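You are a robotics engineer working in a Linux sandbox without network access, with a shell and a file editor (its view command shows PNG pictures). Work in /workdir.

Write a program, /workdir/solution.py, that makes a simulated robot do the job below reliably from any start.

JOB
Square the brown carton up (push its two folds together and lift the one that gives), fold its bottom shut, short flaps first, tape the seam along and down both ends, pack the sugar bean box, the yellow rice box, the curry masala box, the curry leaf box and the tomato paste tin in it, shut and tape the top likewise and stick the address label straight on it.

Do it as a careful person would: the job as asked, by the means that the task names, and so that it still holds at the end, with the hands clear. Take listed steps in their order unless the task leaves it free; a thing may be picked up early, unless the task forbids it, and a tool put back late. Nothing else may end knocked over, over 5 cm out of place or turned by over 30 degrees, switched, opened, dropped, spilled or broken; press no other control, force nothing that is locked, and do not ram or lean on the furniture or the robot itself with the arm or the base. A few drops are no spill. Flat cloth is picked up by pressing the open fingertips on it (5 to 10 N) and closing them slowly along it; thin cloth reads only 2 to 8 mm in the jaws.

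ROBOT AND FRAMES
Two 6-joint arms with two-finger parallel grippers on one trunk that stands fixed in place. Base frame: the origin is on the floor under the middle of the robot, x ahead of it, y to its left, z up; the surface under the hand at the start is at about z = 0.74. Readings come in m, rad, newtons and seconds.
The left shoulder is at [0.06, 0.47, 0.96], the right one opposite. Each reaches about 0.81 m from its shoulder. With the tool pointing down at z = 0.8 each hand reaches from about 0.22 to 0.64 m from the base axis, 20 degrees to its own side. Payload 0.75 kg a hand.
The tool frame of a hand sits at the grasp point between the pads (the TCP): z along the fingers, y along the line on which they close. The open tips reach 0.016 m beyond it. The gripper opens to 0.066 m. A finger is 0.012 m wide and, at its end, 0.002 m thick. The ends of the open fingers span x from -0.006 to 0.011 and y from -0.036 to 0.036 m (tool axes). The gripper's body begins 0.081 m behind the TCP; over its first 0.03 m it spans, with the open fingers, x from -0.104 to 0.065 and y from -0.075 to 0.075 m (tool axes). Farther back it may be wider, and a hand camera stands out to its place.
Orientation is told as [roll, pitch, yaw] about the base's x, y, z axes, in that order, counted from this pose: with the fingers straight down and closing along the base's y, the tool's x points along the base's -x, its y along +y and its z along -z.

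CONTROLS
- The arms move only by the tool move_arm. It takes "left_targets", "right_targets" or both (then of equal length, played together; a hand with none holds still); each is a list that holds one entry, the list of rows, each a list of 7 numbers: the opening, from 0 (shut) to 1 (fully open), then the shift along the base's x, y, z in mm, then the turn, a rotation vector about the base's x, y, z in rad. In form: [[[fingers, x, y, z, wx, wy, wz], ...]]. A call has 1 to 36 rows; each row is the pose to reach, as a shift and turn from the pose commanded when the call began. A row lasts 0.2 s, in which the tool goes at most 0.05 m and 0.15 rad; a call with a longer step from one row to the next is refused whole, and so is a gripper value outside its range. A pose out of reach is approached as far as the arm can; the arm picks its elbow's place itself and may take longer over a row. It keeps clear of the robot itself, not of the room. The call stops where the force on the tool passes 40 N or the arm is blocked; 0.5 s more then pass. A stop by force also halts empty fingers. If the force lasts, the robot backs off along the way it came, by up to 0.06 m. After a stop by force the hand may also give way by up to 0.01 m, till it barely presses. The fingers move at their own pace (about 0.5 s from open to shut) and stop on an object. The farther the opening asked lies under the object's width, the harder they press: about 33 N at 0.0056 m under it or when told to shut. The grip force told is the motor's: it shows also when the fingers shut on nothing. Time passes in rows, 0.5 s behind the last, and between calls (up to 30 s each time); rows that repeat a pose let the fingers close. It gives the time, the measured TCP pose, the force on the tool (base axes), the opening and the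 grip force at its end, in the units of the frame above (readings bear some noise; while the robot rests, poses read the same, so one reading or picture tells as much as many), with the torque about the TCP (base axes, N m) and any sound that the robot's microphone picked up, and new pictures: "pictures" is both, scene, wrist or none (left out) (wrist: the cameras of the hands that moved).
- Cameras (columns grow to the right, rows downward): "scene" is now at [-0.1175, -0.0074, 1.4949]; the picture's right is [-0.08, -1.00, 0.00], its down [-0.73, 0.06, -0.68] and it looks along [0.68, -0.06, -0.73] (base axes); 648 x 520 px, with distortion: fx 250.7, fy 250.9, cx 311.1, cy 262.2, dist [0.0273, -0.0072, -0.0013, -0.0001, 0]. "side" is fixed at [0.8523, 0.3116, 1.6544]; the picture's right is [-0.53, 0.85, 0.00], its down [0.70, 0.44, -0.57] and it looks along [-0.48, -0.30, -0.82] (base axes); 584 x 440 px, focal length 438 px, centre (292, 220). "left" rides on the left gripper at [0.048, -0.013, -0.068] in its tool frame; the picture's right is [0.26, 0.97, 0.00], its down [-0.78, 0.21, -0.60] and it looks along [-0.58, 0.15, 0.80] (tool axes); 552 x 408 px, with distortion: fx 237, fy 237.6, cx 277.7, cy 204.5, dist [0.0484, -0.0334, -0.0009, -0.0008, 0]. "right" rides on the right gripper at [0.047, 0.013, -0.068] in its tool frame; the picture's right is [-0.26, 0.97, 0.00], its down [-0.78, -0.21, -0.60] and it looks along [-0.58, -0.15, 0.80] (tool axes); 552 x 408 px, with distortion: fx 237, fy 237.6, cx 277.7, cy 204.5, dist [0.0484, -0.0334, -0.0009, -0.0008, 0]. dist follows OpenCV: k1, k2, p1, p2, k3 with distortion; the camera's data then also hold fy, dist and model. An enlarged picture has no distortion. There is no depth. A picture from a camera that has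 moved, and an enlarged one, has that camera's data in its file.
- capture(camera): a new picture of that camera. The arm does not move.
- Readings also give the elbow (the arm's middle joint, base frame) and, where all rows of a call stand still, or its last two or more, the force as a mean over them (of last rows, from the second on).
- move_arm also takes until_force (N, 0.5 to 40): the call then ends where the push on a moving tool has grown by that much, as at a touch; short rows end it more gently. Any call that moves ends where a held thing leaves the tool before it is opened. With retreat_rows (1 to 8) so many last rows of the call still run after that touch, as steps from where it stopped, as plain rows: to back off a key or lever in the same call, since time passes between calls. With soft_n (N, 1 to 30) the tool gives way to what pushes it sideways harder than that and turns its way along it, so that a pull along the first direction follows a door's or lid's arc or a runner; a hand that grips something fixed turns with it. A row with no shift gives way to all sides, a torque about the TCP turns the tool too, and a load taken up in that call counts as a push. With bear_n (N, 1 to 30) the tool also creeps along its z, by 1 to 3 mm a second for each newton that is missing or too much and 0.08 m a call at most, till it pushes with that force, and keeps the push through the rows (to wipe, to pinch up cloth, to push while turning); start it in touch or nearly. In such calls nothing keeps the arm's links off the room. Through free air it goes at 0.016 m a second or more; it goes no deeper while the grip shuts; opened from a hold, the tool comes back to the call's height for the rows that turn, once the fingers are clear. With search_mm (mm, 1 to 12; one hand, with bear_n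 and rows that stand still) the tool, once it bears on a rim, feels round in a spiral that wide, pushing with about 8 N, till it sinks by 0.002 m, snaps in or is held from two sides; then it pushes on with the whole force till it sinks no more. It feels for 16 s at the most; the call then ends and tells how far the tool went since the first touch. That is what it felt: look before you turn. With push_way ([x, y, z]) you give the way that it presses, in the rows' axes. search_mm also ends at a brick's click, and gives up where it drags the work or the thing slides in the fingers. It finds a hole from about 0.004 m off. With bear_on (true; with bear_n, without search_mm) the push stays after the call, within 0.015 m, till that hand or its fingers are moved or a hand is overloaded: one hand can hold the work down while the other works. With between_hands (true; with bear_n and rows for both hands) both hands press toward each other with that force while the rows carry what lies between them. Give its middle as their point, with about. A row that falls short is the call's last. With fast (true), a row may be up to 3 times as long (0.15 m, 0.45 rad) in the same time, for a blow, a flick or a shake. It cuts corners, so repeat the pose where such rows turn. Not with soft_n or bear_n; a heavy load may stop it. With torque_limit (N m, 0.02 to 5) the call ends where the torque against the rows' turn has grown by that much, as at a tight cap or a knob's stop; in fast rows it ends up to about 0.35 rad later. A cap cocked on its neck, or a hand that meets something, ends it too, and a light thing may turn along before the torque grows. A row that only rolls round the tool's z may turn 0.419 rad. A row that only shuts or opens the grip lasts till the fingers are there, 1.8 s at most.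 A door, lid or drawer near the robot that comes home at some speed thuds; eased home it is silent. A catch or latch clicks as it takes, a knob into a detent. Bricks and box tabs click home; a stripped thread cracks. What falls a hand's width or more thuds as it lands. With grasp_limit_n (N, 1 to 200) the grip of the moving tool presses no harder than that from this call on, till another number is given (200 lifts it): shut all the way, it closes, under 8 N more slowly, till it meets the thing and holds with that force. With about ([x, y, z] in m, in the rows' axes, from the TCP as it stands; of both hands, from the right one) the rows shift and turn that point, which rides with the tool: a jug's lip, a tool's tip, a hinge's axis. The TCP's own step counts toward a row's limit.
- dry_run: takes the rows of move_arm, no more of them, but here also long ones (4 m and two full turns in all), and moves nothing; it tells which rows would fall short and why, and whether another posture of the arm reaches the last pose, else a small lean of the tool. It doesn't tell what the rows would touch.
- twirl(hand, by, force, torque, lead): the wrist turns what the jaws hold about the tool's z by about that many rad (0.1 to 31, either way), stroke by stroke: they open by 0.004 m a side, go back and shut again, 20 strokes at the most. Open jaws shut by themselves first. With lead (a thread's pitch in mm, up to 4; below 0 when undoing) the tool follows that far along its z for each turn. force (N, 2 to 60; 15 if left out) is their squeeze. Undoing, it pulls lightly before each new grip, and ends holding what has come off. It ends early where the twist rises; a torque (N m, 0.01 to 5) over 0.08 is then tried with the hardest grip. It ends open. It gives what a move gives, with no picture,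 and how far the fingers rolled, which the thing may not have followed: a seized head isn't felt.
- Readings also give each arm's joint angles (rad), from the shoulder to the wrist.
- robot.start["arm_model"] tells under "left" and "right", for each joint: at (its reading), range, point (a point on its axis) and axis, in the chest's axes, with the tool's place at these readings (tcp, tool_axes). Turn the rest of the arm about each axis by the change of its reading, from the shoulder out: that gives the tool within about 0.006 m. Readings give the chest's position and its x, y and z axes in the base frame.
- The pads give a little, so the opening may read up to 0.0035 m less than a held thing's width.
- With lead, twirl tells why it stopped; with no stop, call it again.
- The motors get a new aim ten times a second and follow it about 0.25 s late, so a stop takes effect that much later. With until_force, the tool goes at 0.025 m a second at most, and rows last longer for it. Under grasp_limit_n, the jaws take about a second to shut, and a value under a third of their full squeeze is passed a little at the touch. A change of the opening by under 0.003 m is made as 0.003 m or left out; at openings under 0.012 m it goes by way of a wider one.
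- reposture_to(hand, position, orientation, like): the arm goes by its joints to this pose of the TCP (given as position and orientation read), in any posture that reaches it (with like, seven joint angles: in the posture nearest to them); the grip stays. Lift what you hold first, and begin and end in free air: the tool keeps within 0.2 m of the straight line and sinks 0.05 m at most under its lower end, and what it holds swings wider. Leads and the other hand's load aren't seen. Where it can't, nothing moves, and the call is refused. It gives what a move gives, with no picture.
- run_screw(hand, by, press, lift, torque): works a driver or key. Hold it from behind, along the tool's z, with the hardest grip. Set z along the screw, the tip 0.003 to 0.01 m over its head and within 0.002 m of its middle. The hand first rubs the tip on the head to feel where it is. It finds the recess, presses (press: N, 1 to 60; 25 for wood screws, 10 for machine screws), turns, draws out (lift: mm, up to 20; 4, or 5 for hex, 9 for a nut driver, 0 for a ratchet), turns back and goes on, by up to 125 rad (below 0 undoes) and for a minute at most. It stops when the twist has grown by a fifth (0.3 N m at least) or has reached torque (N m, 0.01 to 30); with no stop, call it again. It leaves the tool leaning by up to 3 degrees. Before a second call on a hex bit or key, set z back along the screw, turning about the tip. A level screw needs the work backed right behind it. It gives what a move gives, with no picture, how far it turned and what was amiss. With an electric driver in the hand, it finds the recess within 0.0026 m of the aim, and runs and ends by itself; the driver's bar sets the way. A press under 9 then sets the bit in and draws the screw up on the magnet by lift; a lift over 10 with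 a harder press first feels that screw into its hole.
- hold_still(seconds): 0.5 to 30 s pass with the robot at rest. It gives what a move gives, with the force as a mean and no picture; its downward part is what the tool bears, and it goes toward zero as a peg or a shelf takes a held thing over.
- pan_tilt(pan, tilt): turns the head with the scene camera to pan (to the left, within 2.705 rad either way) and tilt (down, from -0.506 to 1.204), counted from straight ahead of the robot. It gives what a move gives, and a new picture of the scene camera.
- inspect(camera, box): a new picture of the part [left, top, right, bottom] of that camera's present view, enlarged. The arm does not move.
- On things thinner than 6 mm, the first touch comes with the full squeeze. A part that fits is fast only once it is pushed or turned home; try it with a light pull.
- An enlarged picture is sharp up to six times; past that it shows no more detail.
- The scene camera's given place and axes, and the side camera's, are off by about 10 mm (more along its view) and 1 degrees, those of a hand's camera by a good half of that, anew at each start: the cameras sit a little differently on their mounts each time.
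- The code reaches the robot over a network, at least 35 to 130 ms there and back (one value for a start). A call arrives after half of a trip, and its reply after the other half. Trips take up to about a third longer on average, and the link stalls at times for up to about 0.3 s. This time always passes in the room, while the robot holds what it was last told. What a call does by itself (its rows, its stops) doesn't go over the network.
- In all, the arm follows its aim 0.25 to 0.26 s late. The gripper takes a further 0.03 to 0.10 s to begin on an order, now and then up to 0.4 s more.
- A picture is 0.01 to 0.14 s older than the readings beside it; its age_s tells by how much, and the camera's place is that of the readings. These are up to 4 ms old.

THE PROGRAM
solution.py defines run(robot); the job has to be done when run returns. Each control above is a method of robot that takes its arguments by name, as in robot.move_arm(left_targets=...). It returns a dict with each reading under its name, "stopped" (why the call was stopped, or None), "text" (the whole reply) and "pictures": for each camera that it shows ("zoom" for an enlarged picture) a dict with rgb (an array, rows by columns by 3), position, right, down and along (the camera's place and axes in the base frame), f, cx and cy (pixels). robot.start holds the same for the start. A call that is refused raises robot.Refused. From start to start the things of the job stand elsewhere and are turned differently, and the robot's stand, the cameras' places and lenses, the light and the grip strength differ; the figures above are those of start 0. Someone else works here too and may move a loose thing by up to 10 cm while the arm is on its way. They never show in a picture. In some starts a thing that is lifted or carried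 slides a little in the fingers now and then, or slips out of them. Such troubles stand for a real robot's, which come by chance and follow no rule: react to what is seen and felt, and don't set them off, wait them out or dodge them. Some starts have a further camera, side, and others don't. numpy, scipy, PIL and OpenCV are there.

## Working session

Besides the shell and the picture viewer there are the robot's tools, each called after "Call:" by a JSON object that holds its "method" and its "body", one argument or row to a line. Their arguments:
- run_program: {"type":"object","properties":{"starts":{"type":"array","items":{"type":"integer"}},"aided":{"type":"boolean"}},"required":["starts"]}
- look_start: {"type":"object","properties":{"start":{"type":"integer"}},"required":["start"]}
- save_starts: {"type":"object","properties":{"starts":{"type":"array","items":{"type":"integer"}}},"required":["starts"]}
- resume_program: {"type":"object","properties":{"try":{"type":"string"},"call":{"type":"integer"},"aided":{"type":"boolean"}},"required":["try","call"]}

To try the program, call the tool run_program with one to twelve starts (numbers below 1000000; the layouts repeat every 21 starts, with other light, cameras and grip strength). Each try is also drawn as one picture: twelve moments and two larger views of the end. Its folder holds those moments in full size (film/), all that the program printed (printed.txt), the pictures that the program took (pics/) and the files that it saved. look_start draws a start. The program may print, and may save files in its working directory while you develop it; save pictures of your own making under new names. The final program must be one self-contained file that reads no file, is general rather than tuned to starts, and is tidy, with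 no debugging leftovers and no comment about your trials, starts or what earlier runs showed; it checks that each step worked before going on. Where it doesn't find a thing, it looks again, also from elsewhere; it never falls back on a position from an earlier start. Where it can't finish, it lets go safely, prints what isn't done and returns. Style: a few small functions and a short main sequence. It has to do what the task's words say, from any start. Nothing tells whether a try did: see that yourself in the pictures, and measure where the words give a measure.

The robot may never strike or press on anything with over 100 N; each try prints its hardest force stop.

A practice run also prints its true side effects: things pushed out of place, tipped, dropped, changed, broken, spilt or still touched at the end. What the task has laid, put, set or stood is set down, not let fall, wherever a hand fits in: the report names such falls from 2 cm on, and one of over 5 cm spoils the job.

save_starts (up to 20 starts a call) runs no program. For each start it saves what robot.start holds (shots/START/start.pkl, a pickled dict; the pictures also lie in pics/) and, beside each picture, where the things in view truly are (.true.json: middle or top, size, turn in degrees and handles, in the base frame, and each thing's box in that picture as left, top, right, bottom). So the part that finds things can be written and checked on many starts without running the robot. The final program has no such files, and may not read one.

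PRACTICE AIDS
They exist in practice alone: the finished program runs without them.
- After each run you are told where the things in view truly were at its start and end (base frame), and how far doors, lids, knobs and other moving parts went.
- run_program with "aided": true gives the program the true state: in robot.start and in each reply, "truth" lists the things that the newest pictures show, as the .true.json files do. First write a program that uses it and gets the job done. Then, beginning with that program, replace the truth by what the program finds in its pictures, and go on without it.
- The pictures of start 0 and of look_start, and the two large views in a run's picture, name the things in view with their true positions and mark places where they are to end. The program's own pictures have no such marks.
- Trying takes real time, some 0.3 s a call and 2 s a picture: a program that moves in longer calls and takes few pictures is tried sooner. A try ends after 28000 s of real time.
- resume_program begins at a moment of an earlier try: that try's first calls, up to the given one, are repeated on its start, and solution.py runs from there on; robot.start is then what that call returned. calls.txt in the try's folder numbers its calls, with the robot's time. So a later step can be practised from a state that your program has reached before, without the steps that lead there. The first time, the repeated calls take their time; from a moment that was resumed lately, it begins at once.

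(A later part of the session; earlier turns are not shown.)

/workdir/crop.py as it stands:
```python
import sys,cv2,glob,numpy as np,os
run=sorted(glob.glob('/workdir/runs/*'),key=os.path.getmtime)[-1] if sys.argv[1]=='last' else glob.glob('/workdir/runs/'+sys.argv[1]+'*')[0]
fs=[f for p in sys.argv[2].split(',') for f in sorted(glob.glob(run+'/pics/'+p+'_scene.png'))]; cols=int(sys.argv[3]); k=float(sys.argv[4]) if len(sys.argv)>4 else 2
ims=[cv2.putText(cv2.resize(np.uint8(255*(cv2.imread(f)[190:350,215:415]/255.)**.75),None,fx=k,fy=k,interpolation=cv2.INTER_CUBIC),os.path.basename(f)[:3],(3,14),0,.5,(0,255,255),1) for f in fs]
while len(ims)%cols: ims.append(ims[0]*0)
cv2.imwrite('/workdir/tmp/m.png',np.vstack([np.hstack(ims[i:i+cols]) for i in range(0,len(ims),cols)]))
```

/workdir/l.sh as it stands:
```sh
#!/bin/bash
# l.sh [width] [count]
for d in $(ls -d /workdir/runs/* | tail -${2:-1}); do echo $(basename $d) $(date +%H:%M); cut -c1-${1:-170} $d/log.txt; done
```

```bash
cd /workdir; ./l.sh 150 | grep -v 'heard: rip' | tail -100;  python3 crop.py last '*' 4 1.8
```

```text
064_start0 03:50
[398] held ktf=-34 kw=92 lbf=90 ltf=91 lw=88 rbf=90 rtf=87 rw=88 ([0.345, -0.111, 0.792], 157.0, 90)
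[398]  l p[0.324 0.03  0.86 ] dp[4 0 5] dR[-0.6 -0.6 -0. ] f[ 2 -3  5] w0.0 q[ 1.   0.5  1.6  0.   0.8 -0.9]
[398]  r p[ 0.444 -0.036  0.858] dp[-2  3  3] dR[0.2 0.1 0.4] f[-7 -4  3] w0.0 q[ 0.9  0.9  0.9 -0.2  1.3  1.4]
[401] far ktf=-34 kw=92 lbf=90 ltf=145 lw=88 rbf=90 rtf=100 rw=88 ([0.345, -0.111, 0.792], 157.0, 90)
[401]  l p[0.326 0.028 0.848] dp[ 6 -3 16] dR[-1.8 -1.3  0.1] f[-1  4 21] w0.0 q[ 1.   0.5  1.6  0.   0.7 -1. ]
[401]  r p[ 0.466 -0.042  0.815] dp[-6  8  2] dR[ 0.6 -0.1  0.5] f[-12  -7   2] w0.0 q[ 0.9  1.   0.8 -0.2  1.3  1.3]
[407] held fbf=90 ftf=83 ktf=-34 kw=92 ltf=90 rbf=90 rtf=100 rw=88 ([0.345, -0.111, 0.792], 157.0, 90)
[407]  r p[ 0.381 -0.073  0.866] dp[3 3 8] dR[ 0.7 -0.7 -0.1] f[2 4 8] w0.0 q[0.8 0.4 1.9 0.9 0.3 2. ]
[409] right fbf=90 ftf=90 ktf=-34 kw=92 ltf=90 rbf=90 rtf=100 rw=88 ([0.345, -0.111, 0.792], 157.0, 90)
[409]  l p[0.326 0.028 0.847] dp[ 6 -3 16] dR[-1.9 -1.3 -0.1] f[ 0  3 18] w0.0 q[ 1.   0.5  1.6  0.   0.7 -1. ]
[409]  r p[ 0.382 -0.073  0.859] dp[ 4  4 15] dR[ 1.4 -1.1 -0.1] f[-4 -4 18] w0.0 q[0.8 0.4 1.9 1.  0.3 1.8]
[415] held fbf=90 ftf=90 kbf=90 ktf=82 kw=92 ltf=90 lw=88 rtf=90 ([0.346, -0.111, 0.792], 157.0, 90)
[415]  l p[0.413 0.004 0.867] dp[-1 -6 11] dR[-1.3 -0.4  0.2] f[ 2 -4  8] w0.0 q[0.7 0.8 1.2 0.8 1.1 1.5]
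[421] hold l p[0.299 0.003 0.859] dp[ 0 -3 15] dR[-1.1 -0.6 -0.1] f[-3  4 24] w0.066 q[ 1.2  0.6  1.5 -0.3  0.9 -2.2]
[422] shut fbf=90 ftf=90 ktf=90 ltf=90 lw=88 rbf=90 rtf=90 rw=88 ([0.346, -0.111, 0.792], 157.0, 90)
checkpoint 424 top 717
[430] shut r p[ 0.403 -0.413  0.762] dp[ 2  0 -1] dR[-0.2 -0.3  0.3] f[-6  0  6] w0.022 q[ 0.   0.5  2.6 -0.3 -0.7 -3. ]
gun [3.7 0.9 2.9] [-0.1 -2.4 -0.1] 0.38
gun [ 1.3 -0.4 -1.8] [ 0.2  1.1 -0.1] 0.84
439 (-0.016, -0.048, 3) [ 1. -3.  0.] [-8. 11. -2.]
440 (0.012, -0.048, 3) [-20.  -6.   2.] [-12.   9.  -4.]
441 (0.012, -0.012, 3) [-19.  -6.   3.] [-5.  0. -8.]
442 (0.012, -0.001, 5) [-14.  -5.   4.] [-10.   8.  -2.]
443 (0.014, 0.002, 8) [2. 0. 7.] [-5.  9.  1.]
444 (0.03, -0.006, 10) [-6.  2. 15.] [-6.  7.  4.]
445 (0.08, -0.006, 10) [-5.  2. 15.] [-3.  7.  4.]
449 (0.16, -0.006, 15) [-5.  2. 14.] [-1.  8.  3.]
450 (0.23, -0.006, 25) [-11.   5.  13.] [-3. -7.  2.]
453 (0.255, -0.004, 25) [-2. -0.  1.] [-3. -7. -6.]
454 (0.27, -0.004, 30) [-1. -1.  0.] [-4. -8. -5.]
455 (0.272, -0.008, 45) [ 0. -1.  1.] [-4. -6. -4.]
456 (0.262, -0.02, 50) [-2. -4. -1.] [ 2.  1. -2.]
457 (0.246, -0.02, 50) [ 4. -3. -0.] [ 8.  8. -5.]
458 (0.231, -0.022, 50) [12. -2. -2.] [ 9.  8. -6.]
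459 (0.231, -0.045, 50) [10. -1. -6.] [ 5. -1. -2.]
460 (0.231, -0.068, 50) [ 9.  1. -2.] [ 6.  0. -0.]
461 (0.231, -0.068, 44) [12.  3.  5.] [10.  6. -3.]
462 (0.234, -0.068, 38) [15.  4.  6.] [10.  5. -2.]
463 (0.238, -0.068, 32) [17.  6.  8.] [10.  7. -1.]
464 (0.29, -0.055, 35) [-1.  0.  0.] [-6. -7. -5.]
[465]  text: ['heard: snap']
465 (0.31, 0.03, 50) [-1. -2.  0.] [-7. -9. -5.]
[473] gun [[[0.434, -0.389, 0.781], 14.0, 5]]
[473] over r p[ 0.397 -0.414  0.772] dp[-1 -1  0] dR[ 0.2 -0.1 -0. ] f[  4   1 -11] w0.022 q[-0.   0.5  2.7 -0.4 -0.9 -3. ]
[476] gun [[[0.435, -0.39, 0.772], 15.0, 5]]
[476] down r p[ 0.4   -0.415  0.763] dp[ 2 -2  3] dR[-0.2 -0.7  0.1] f[ 4  0 -7] w0.022 q[-0.   0.5  2.6 -0.4 -0.9 -3. ]
locate [ 0.3795 -0.0264] [157.4] 0.79
[480]  ftf=89 ltf=90 ([0.346, -0.112, 0.792], 157.0, 90)
checkpoint 481 tape2 813
```

```bash
cd /workdir && ls && ls dev && wc -l dev/*.py
```

```text
__pycache__
b.sh
crop.py
dev
l.sh
mont.py
pics
r.sh
runs
shots
solution.py
start0
tmp
box.py
core.py
core_old.py
dbg.py
e1.py
e10.py
e11.py
e12.py
e13.py
e14.py
e15.py
e16.py
e17.py
e18.py
e19.py
e2.py
e20.py
e21.py
e22.py
e23.py
e24.py
e25.py
e26.py
e27.py
e28.py
e29.py
e3.py
e30.py
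e31.py
e32.py
e4.py
e5.py
e6.py
e7.py
e8.py
e9.py
eyes.py
f0.py
f1.py
f2.py
f3.py
f4.py
f5.py
f6.py
fake.py
gun.py
job.py
job2.py
job3.py
job4.py
job_old.py
kin0.py
m.py
tt.py
vision.py
x0.py
    43 dev/box.py
   353 dev/core.py
   381 dev/core_old.py
    71 dev/dbg.py
    15 dev/e1.py
    13 dev/e10.py
    19 dev/e11.py
     9 dev/e12.py
    14 dev/e13.py
    20 dev/e14.py
     8 dev/e15.py
    12 dev/e16.py
    22 dev/e17.py
     5 dev/e18.py
    14 dev/e19.py
    20 dev/e2.py
    22 dev/e20.py
    13 dev/e21.py
    17 dev/e22.py
     5 dev/e23.py
     9 dev/e24.py
    13 dev/e25.py
    10 dev/e26.py
    10 dev/e27.py
     9 dev/e28.py
    15 dev/e29.py
    27 dev/e3.py
    12 dev/e30.py
    10 dev/e31.py
     5 dev/e32.py
    26 dev/e4.py
    20 dev/e5.py
    16 dev/e6.py
    21 dev/e7.py
    17 dev/e8.py
    21 dev/e9.py
   119 dev/eyes.py
     1 dev/f0.py
    13 dev/f1.py
     3 dev/f2.py
    13 dev/f3.py
     7 dev/f4.py
     7 dev/f5.py
     5 dev/f6.py
    23 dev/fake.py
    47 dev/gun.py
   240 dev/job.py
   129 dev/job2.py
    74 dev/job3.py
   249 dev/job4.py
    78 dev/job_old.py
    19 dev/kin0.py
    35 dev/m.py
     7 dev/tt.py
   314 dev/vision.py
   134 dev/x0.py
  2834 total
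```

View /workdir/runs/064_start0/tape2.png

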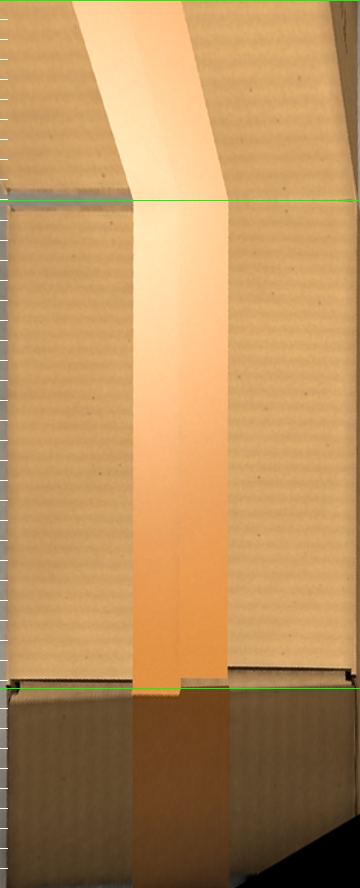

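```bash
cd /workdir && cat dev/core.py
```

```text
import copy
import itertools

import cv2
import numpy as np
from scipy.spatial.transform import Rotation

X, Y, Z = np.eye(3)
TABLE = 0.74
DOWN = np.diag([-1.0, 1.0, -1.0])
ROW_TIME = 0.2
JOINT_LIMITS = np.array([[-3.05, 3.05], [-1.81, 1.22], [0.04, 3.10], [-3.05, 3.05], [-1.83, 2.19], [-3.05, 3.05]])
JOINT_STIFFNESS = np.array([250.0, 270.0, 250.0, 80.0, 120.0, 60.0])


class Failed(Exception):
    """A step of the job could not be done."""


# ---------------------------------------------------------------- geometry

def vec(*values):
    return np.array(values, float)


def norm(v):
    return float(np.linalg.norm(v))


def unit(v):
    return np.asarray(v, float) / np.linalg.norm(v)


def turn(rotation_vector):
    return Rotation.from_rotvec(rotation_vector).as_matrix()


def rot(axis, degrees):
    return turn(unit(axis) * np.radians(degrees))


def rotvec(R):
    return Rotation.from_matrix(R).as_rotvec()


def tool(along, closing):
    """Tool axes with the fingers pointing along one direction and closing along another."""
    z = unit(along)
    y = unit(closing - np.dot(closing, z) * z)
    return np.column_stack([np.cross(y, z), y, z])


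def about_y(a):
    c, s = np.cos(a), np.sin(a)
    return np.array([[c, 0, s], [0, 1, 0], [-s, 0, c]])


def about_z(a):
    c, s = np.cos(a), np.sin(a)
    return np.array([[c, -s, 0], [s, c, 0], [0, 0, 1]])


def wrap(a, period=2 * np.pi):
    return (a + period / 2) % period - period / 2


# ---------------------------------------------------------------- arms

def chain(side, q):
    """Tool position and axes, and the points and axes of the six joints (side: 1 right, -1 left)."""
    shoulder = vec(0.06, -0.47 * side, 0.96)
    upper = about_z(side * q[0]) @ about_y(q[1])
    elbow = shoulder + upper @ vec(0.0595, 0, 0.3)
    fore = upper @ about_y(q[2])
    wrist = elbow + 0.3 * fore[:, 2]
    hand = fore @ about_z(side * q[3]) @ about_y(q[4])
    points = np.array([shoulder, shoulder, elbow, wrist, wrist, wrist])
    axes = np.array([side * Z, upper[:, 1], upper[:, 1], side * fore[:, 2], hand[:, 1], side * hand[:, 2]])
    return wrist + 0.1998 * hand[:, 2], hand @ about_z(side * q[5]), points, axes


def joints_for(side, p, R, near=None):
    """Joint angles for a tool pose; of the two wrist postures, the one nearer to the given angles."""
    d = p - 0.1998 * R[:, 2] - vec(0.06, -0.47 * side, 0.96)
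    upper, offset = np.hypot(0.0595, 0.3), np.arctan2(0.0595, 0.3)
    waist = np.arctan2(d[1], d[0])
    bend = np.arccos(np.clip((d @ d - upper ** 2 - 0.09) / (0.6 * upper), -1, 1))
    lean = np.arctan2(np.hypot(d[0], d[1]), d[2]) - np.arctan2(0.3 * np.sin(bend), upper + 0.3 * np.cos(bend))
    M = (about_z(waist) @ about_y(lean + bend)).T @ R
    options = [vec(side * waist, lean - offset, bend + offset, side * np.arctan2(f * M[1, 2], f * M[0, 2]),
                   f * np.arccos(np.clip(M[2, 2], -1, 1)), side * np.arctan2(f * M[2, 1], -f * M[2, 0]))
               for f in (1, -1)]
    if near is None:
        return options[0]
    return min((near + wrap(q - near) for q in options), key=lambda q: norm(q - near))


class Arm:
    """One arm, with a model of how far its soft joints trail their command."""

    def __init__(self, name, side):
        self.name, self.side = name, side
        self.grip = 1.0
        self.offset = np.zeros(6)
        self.way = np.zeros(6)
        self.trim = np.zeros(6)
        self.load = (0.0, np.zeros(3))
        self.friction = vec(0.003, 0.018, 0.0075, 0.002, 0.003, 0.003)
        self.sag = vec(0, 0.0031, 0.0012, 0.012, 0.006, 0)
        self.doubt = [np.diag([(0.4 * f) ** 2, (0.3 * s) ** 2]) for f, s in zip(self.friction, self.sag)]

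    def read(self, reply):
        n = self.name
        self.read_p = vec(*reply[n + '_position'])
        self.read_R = Rotation.from_euler('xyz', reply[n + '_orientation']).as_matrix() @ DOWN
        coarse = np.delete(vec(*reply[n + '_joint angles']), 2)
        fine = joints_for(self.side, self.read_p, self.read_R, coarse)
        self.q = (fine if np.abs(fine - coarse).max() < 0.008 else coarse) + self.offset
        self.p, self.R = chain(self.side, self.q)[:2]
        self.force = vec(*reply[n + '_contact_force'])
        self.width = reply[n + '_gripper_width']

    def rezero(self, offset):
        change, self.offset = offset - self.offset, offset
        self.q = self.q + change
        self.p, self.R = chain(self.side, self.q)[:2]
        self.aim_at(self.aim_q + change)

    def margin(self, q):
        """How far (rad) a posture is from joint limits and from a stretched elbow."""
        q = q - self.offset
        return min((q - JOINT_LIMITS[:, 0]).min(), (JOINT_LIMITS[:, 1] - q).min(), q[2] - 0.35)

    def follow(self, poses, q):
        """Joint angles along straight lines through the poses from posture q, and the margin of that way."""
        way, worst = [], self.margin(q)
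        for p1, R1 in poses:
            p0, R0 = chain(self.side, q)[:2]
            spin = rotvec(R1 @ R0.T)
            count = int(max(norm(p1 - p0) / 0.03, norm(spin) / 0.12)) + 1
            for t in np.arange(1, count + 1) / count:
                last, q = q, joints_for(self.side, p0 + t * (p1 - p0), turn(t * spin) @ R0, q)
                worst = min(worst, self.margin(q), max(0.6 - np.abs(q - last).max(), 0.03))
            way.append(q)
        return way, worst

    def posture(self, poses, allowed=lambda q: True):
        """The wrist posture at the first pose from which all the poses are best reached, and its margin."""
        q = joints_for(self.side, *poses[0])
        options = [q, wrap(q * [1, 1, 1, 1, -1, 1] + [0, 0, 0, np.pi, 0, np.pi])]
        margins = [self.follow(poses, q)[1] if allowed(q) else -1 for q in options]
        best = int(np.argmax([min(m, 0.3) - 0.01 * np.abs(q[[3, 5]]).sum() for m, q in zip(margins, options)]))
        return options[best], margins[best]

    def terms(self, q, way):
        """Per joint: friction term, own weight's torque, and the give under what the hand carries."""
        p, R, points, axes = chain(self.side, q)

        def torque(weight, at):
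            return np.einsum('ij,ij->i', axes, np.cross(at - points, weight * Z))

        own = (torque(3.9, points[2]) * [1, 1, 0, 0, 0, 0]
               + torque(9.8, (points[2] + points[3]) / 2) * [1, 1, 1, 0, 0, 0] + torque(8.8, p - 0.12 * R[:, 2]))
        carried = torque(self.load[0], p + R @ self.load[1])
        drag = way * vec(1, 0.62 + 0.06 * abs(own[1] + carried[1]), 1, 1, 1, 1)
        return drag, own, carried / JOINT_STIFFNESS

    def lead(self, q, way):
        """How far the command has to lie beyond the joint angles wanted."""
        drag, own, give = self.terms(q, way)
        return self.friction * drag + self.sag * own + give

    def command(self, q, way):
        return chain(self.side, q - self.offset + self.lead(q, way) + self.trim)[:2]

    def observed_lead(self):
        return joints_for(self.side, *self.sent, self.q) + self.offset - self.q

    def learn(self, moved):
        """Refine the joint model after a move through free air."""
        miss = self.observed_lead() - self.lead(self.q, self.way)
        drag, own, _ = self.terms(self.q, self.way)
        for i in np.flatnonzero(moved & (np.abs(miss) < 0.025)):
            h = vec(drag[i], own[i])
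            gain = self.doubt[i] @ h / (h @ self.doubt[i] @ h + 0.003 ** 2)
            self.friction[i] += gain[0] * miss[i]
            self.sag[i] += gain[1] * miss[i]
            self.doubt[i] = self.doubt[i] - np.outer(gain, h @ self.doubt[i])

    def aim_at(self, q):
        self.aim_q = q
        self.aim_p, self.aim_R = chain(self.side, q)[:2]

    def resume_from_reading(self):
        """After a stop the command is not told; take it from where the arm rests."""
        self.way, self.trim = np.zeros(6), np.zeros(6)
        self.aim_at(self.q)
        self.sent = self.command(self.q, self.way)


def lay_rows(paths, speed, spin):
    """Cut each arm's waypoints (position, axes, grip; None keeps a value) into rows of joint angles and grip."""
    now = {a: (a.aim_p, a.aim_R, a.grip, a.aim_q) for a in paths}
    rows = {a: [] for a in paths}
    for k in range(max(map(len, paths.values()))):
        goal, count = {}, 1.0
        for a, path in paths.items():
            given = tuple(path[min(k, len(path) - 1)]) + (None, None)
            p, R, grip = (old if new is None else new for new, old in zip(given[:3], now[a]))
            goal[a] = (p, R, grip)
            count = max(count, norm(p - now[a][0]) / speed / ROW_TIME, norm(rotvec(R @ now[a][1].T)) / spin / ROW_TIME)
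        count = int(np.ceil(count - 1e-6))
        for a in paths:
            (p0, R0, _, q), (p1, R1, grip) = now[a], goal[a]
            for t in np.arange(1, count + 1) / count:
                q = joints_for(a.side, p0 + t * (p1 - p0), turn(t * rotvec(R1 @ R0.T)) @ R0, q)
                rows[a].append((q, grip))
            now[a] = (p1, R1, grip, q)
    return rows


class Rig:
    """The robot: both arms and the cameras."""

    def __init__(self, robot):
        self.robot = robot
        self.left, self.right = Arm('left', -1), Arm('right', 1)
        self.arms = (self.left, self.right)
        self.note(robot.start)
        for arm in self.arms:
            arm.resume_from_reading()

    def note(self, reply):
        if 'left_position' in reply:
            for arm in self.arms:
                arm.read(reply)
        return reply

    def call(self, name, **arguments):
        return self.note(getattr(self.robot, name)(**arguments))

    def anchor(self, arm, p=None, R=None, like=None):
        """Go to an absolute pose in free air, so that the command is known exactly."""
        q = joints_for(arm.side, arm.aim_p if p is None else p, arm.aim_R if R is None else R,
                       arm.q if like is None else like)
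        arm.way, arm.trim = np.zeros(6), np.zeros(6)
        p, R = arm.command(q, arm.way)
        self.call('reposture_to', hand=arm.name, position=p.tolist(), like=np.insert(q, 2, 0).tolist(),
                  orientation=Rotation.from_matrix(R @ DOWN).as_euler('xyz').tolist())
        arm.sent = (p, R)
        arm.aim_at(q)

    def assume(self, arm, q):
        self.anchor(arm, *chain(arm.side, q)[:2], q)

    def play(self, rows, **options):
        """Send rows of (joint angles, grip, friction way)."""
        poses = {a: [a.sent] for a in rows}
        plan = {a: [] for a in rows}
        for k in range(len(next(iter(rows.values())))):
            goal = {a: a.command(rows[a][k][0], rows[a][k][2]) for a in rows}
            parts = int(max(max(norm(goal[a][0] - poses[a][-1][0]) / 0.049,
                                norm(rotvec(goal[a][1] @ poses[a][-1][1].T)) / 0.148) for a in rows)) + 1
            for a in rows:
                (p0, R0), (p1, R1) = poses[a][-1], goal[a]
                for t in np.arange(1, parts + 1) / parts:
                    poses[a].append((p0 + t * (p1 - p0), turn(t * rotvec(R1 @ R0.T)) @ R0))
                    plan[a].append((poses[a][-1], rows[a][k]))
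        total = len(next(iter(plan.values())))
        for part in np.array_split(np.arange(total), -(-total // 36)):
            targets = {a.name + '_targets': [[[float(plan[a][k][1][1]), *(1000 * (plan[a][k][0][0] - a.sent[0])).tolist(),
                                               *rotvec(plan[a][k][0][1] @ a.sent[1].T).tolist()] for k in part]]
                       for a in rows}
            reply = self.call('move_arm', **targets, **options)
            for a in rows:
                a.sent, (q, a.grip, a.way) = plan[a][part[-1]]
                a.aim_at(joints_for(a.side, *chain(a.side, q)[:2], a.q))
            if reply['stopped'] or 'out of reach' in reply['text']:
                for a in rows:
                    a.resume_from_reading()
            if reply['stopped']:
                raise Failed(reply['stopped'])

    def move(self, paths, speed=0.2, spin=0.7, hold=0, free=False, **options):
        """Move the arms through their waypoints together; free says that they touch nothing at the end."""
        rows, travel = {}, {}
        for arm, laid in lay_rows(paths, speed, spin).items():
            q0, way, run = arm.aim_q, arm.way, np.zeros(6)
            rows[arm] = []
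            for q, grip in laid + laid[-1:] * hold:
                step = q - q0
                run = np.where(step * run < 0, step, run + step)
                q0, way = q, np.clip(way + step / 0.0015, -1, 1)
                rows[arm].append((q, grip, way))
            travel[arm] = np.abs(run) > 0.03
            if free:
                arm.trim = np.zeros(6)
        self.play(rows, **options)
        if free:
            for arm in paths:
                arm.learn(travel[arm])

    def sweep(self, arm, q):
        """Go straight by the joints, which may take the wrist through its stretched posture."""
        change = q - arm.aim_q
        count = int(np.abs(change * [2, 2, 2, 1, 1, 1]).max() / 0.1) + 1
        arm.trim = np.zeros(6)
        self.play({arm: [(q - k / count * change, arm.grip, np.sign(change)) for k in reversed(range(count))]})
        if norm(arm.q - q) > 0.3:
            raise Failed(f'the {arm.name} arm did not reach its posture')

    def go(self, arm, p=None, R=None, grip=None, **options):
        self.move({arm: [(p, R, grip)]}, **options)

    def shift(self, arm, d, **options):
        self.go(arm, arm.aim_p + d, **options)

    def glide(self, arm, p, R, like=None):
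        """Through free air: straight where the wrist allows it, else by the joints."""
        (q,), margin = arm.follow([(p, R)], arm.aim_q)
        if margin > 0.05 and (like is None or norm(q - like) < 0.1):
            self.go(arm, p, R, speed=0.25, free=True)
        else:
            self.anchor(arm, p, R, arm.posture([(p, R)])[0] if like is None else like)

    def reach(self, arm, poses, grip=None, height=1.08):
        """Travel above everything to the first of the poses, in a posture that suits them all."""
        p, R = poses[0]
        above = vec(p[0], p[1], max(height, p[2]))
        q, margin = arm.posture(poses)
        if margin < 0:
            raise Failed(f'the {arm.name} hand cannot reach {np.round(p, 2)}')
        if arm.aim_p[2] < height - 0.01:
            self.glide(arm, vec(arm.aim_p[0], arm.aim_p[1], height), arm.aim_R)
        if grip is not None and grip != arm.grip:
            self.go(arm, grip=grip)
        high = joints_for(arm.side, above, R, q)
        self.glide(arm, above, R, high if arm.margin(high) > 0.05 else None)
        self.glide(arm, p, R, q)

    def settle(self, *arms, within=0.0015, tries=2):
        """In free air, take out what is left of the joints' lag."""
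        for _ in range(tries):
            rows = {}
            for a in arms:
                if norm(a.aim_p - a.p) > within or norm(rotvec(a.aim_R @ a.R.T)) > 8 * within:
                    error = a.aim_q - a.q
                    way = np.where(np.abs(error) > 0.0015, np.sign(error), a.way)
                    seen = a.observed_lead() - a.lead(a.q, a.way)
                    a.trim = np.where(way * a.way > 0, seen, 0.3 * seen).clip(-0.03, 0.03)
                    rows[a] = [(a.aim_q, a.grip, way)] * 2
            if rows:
                self.play(rows)
```

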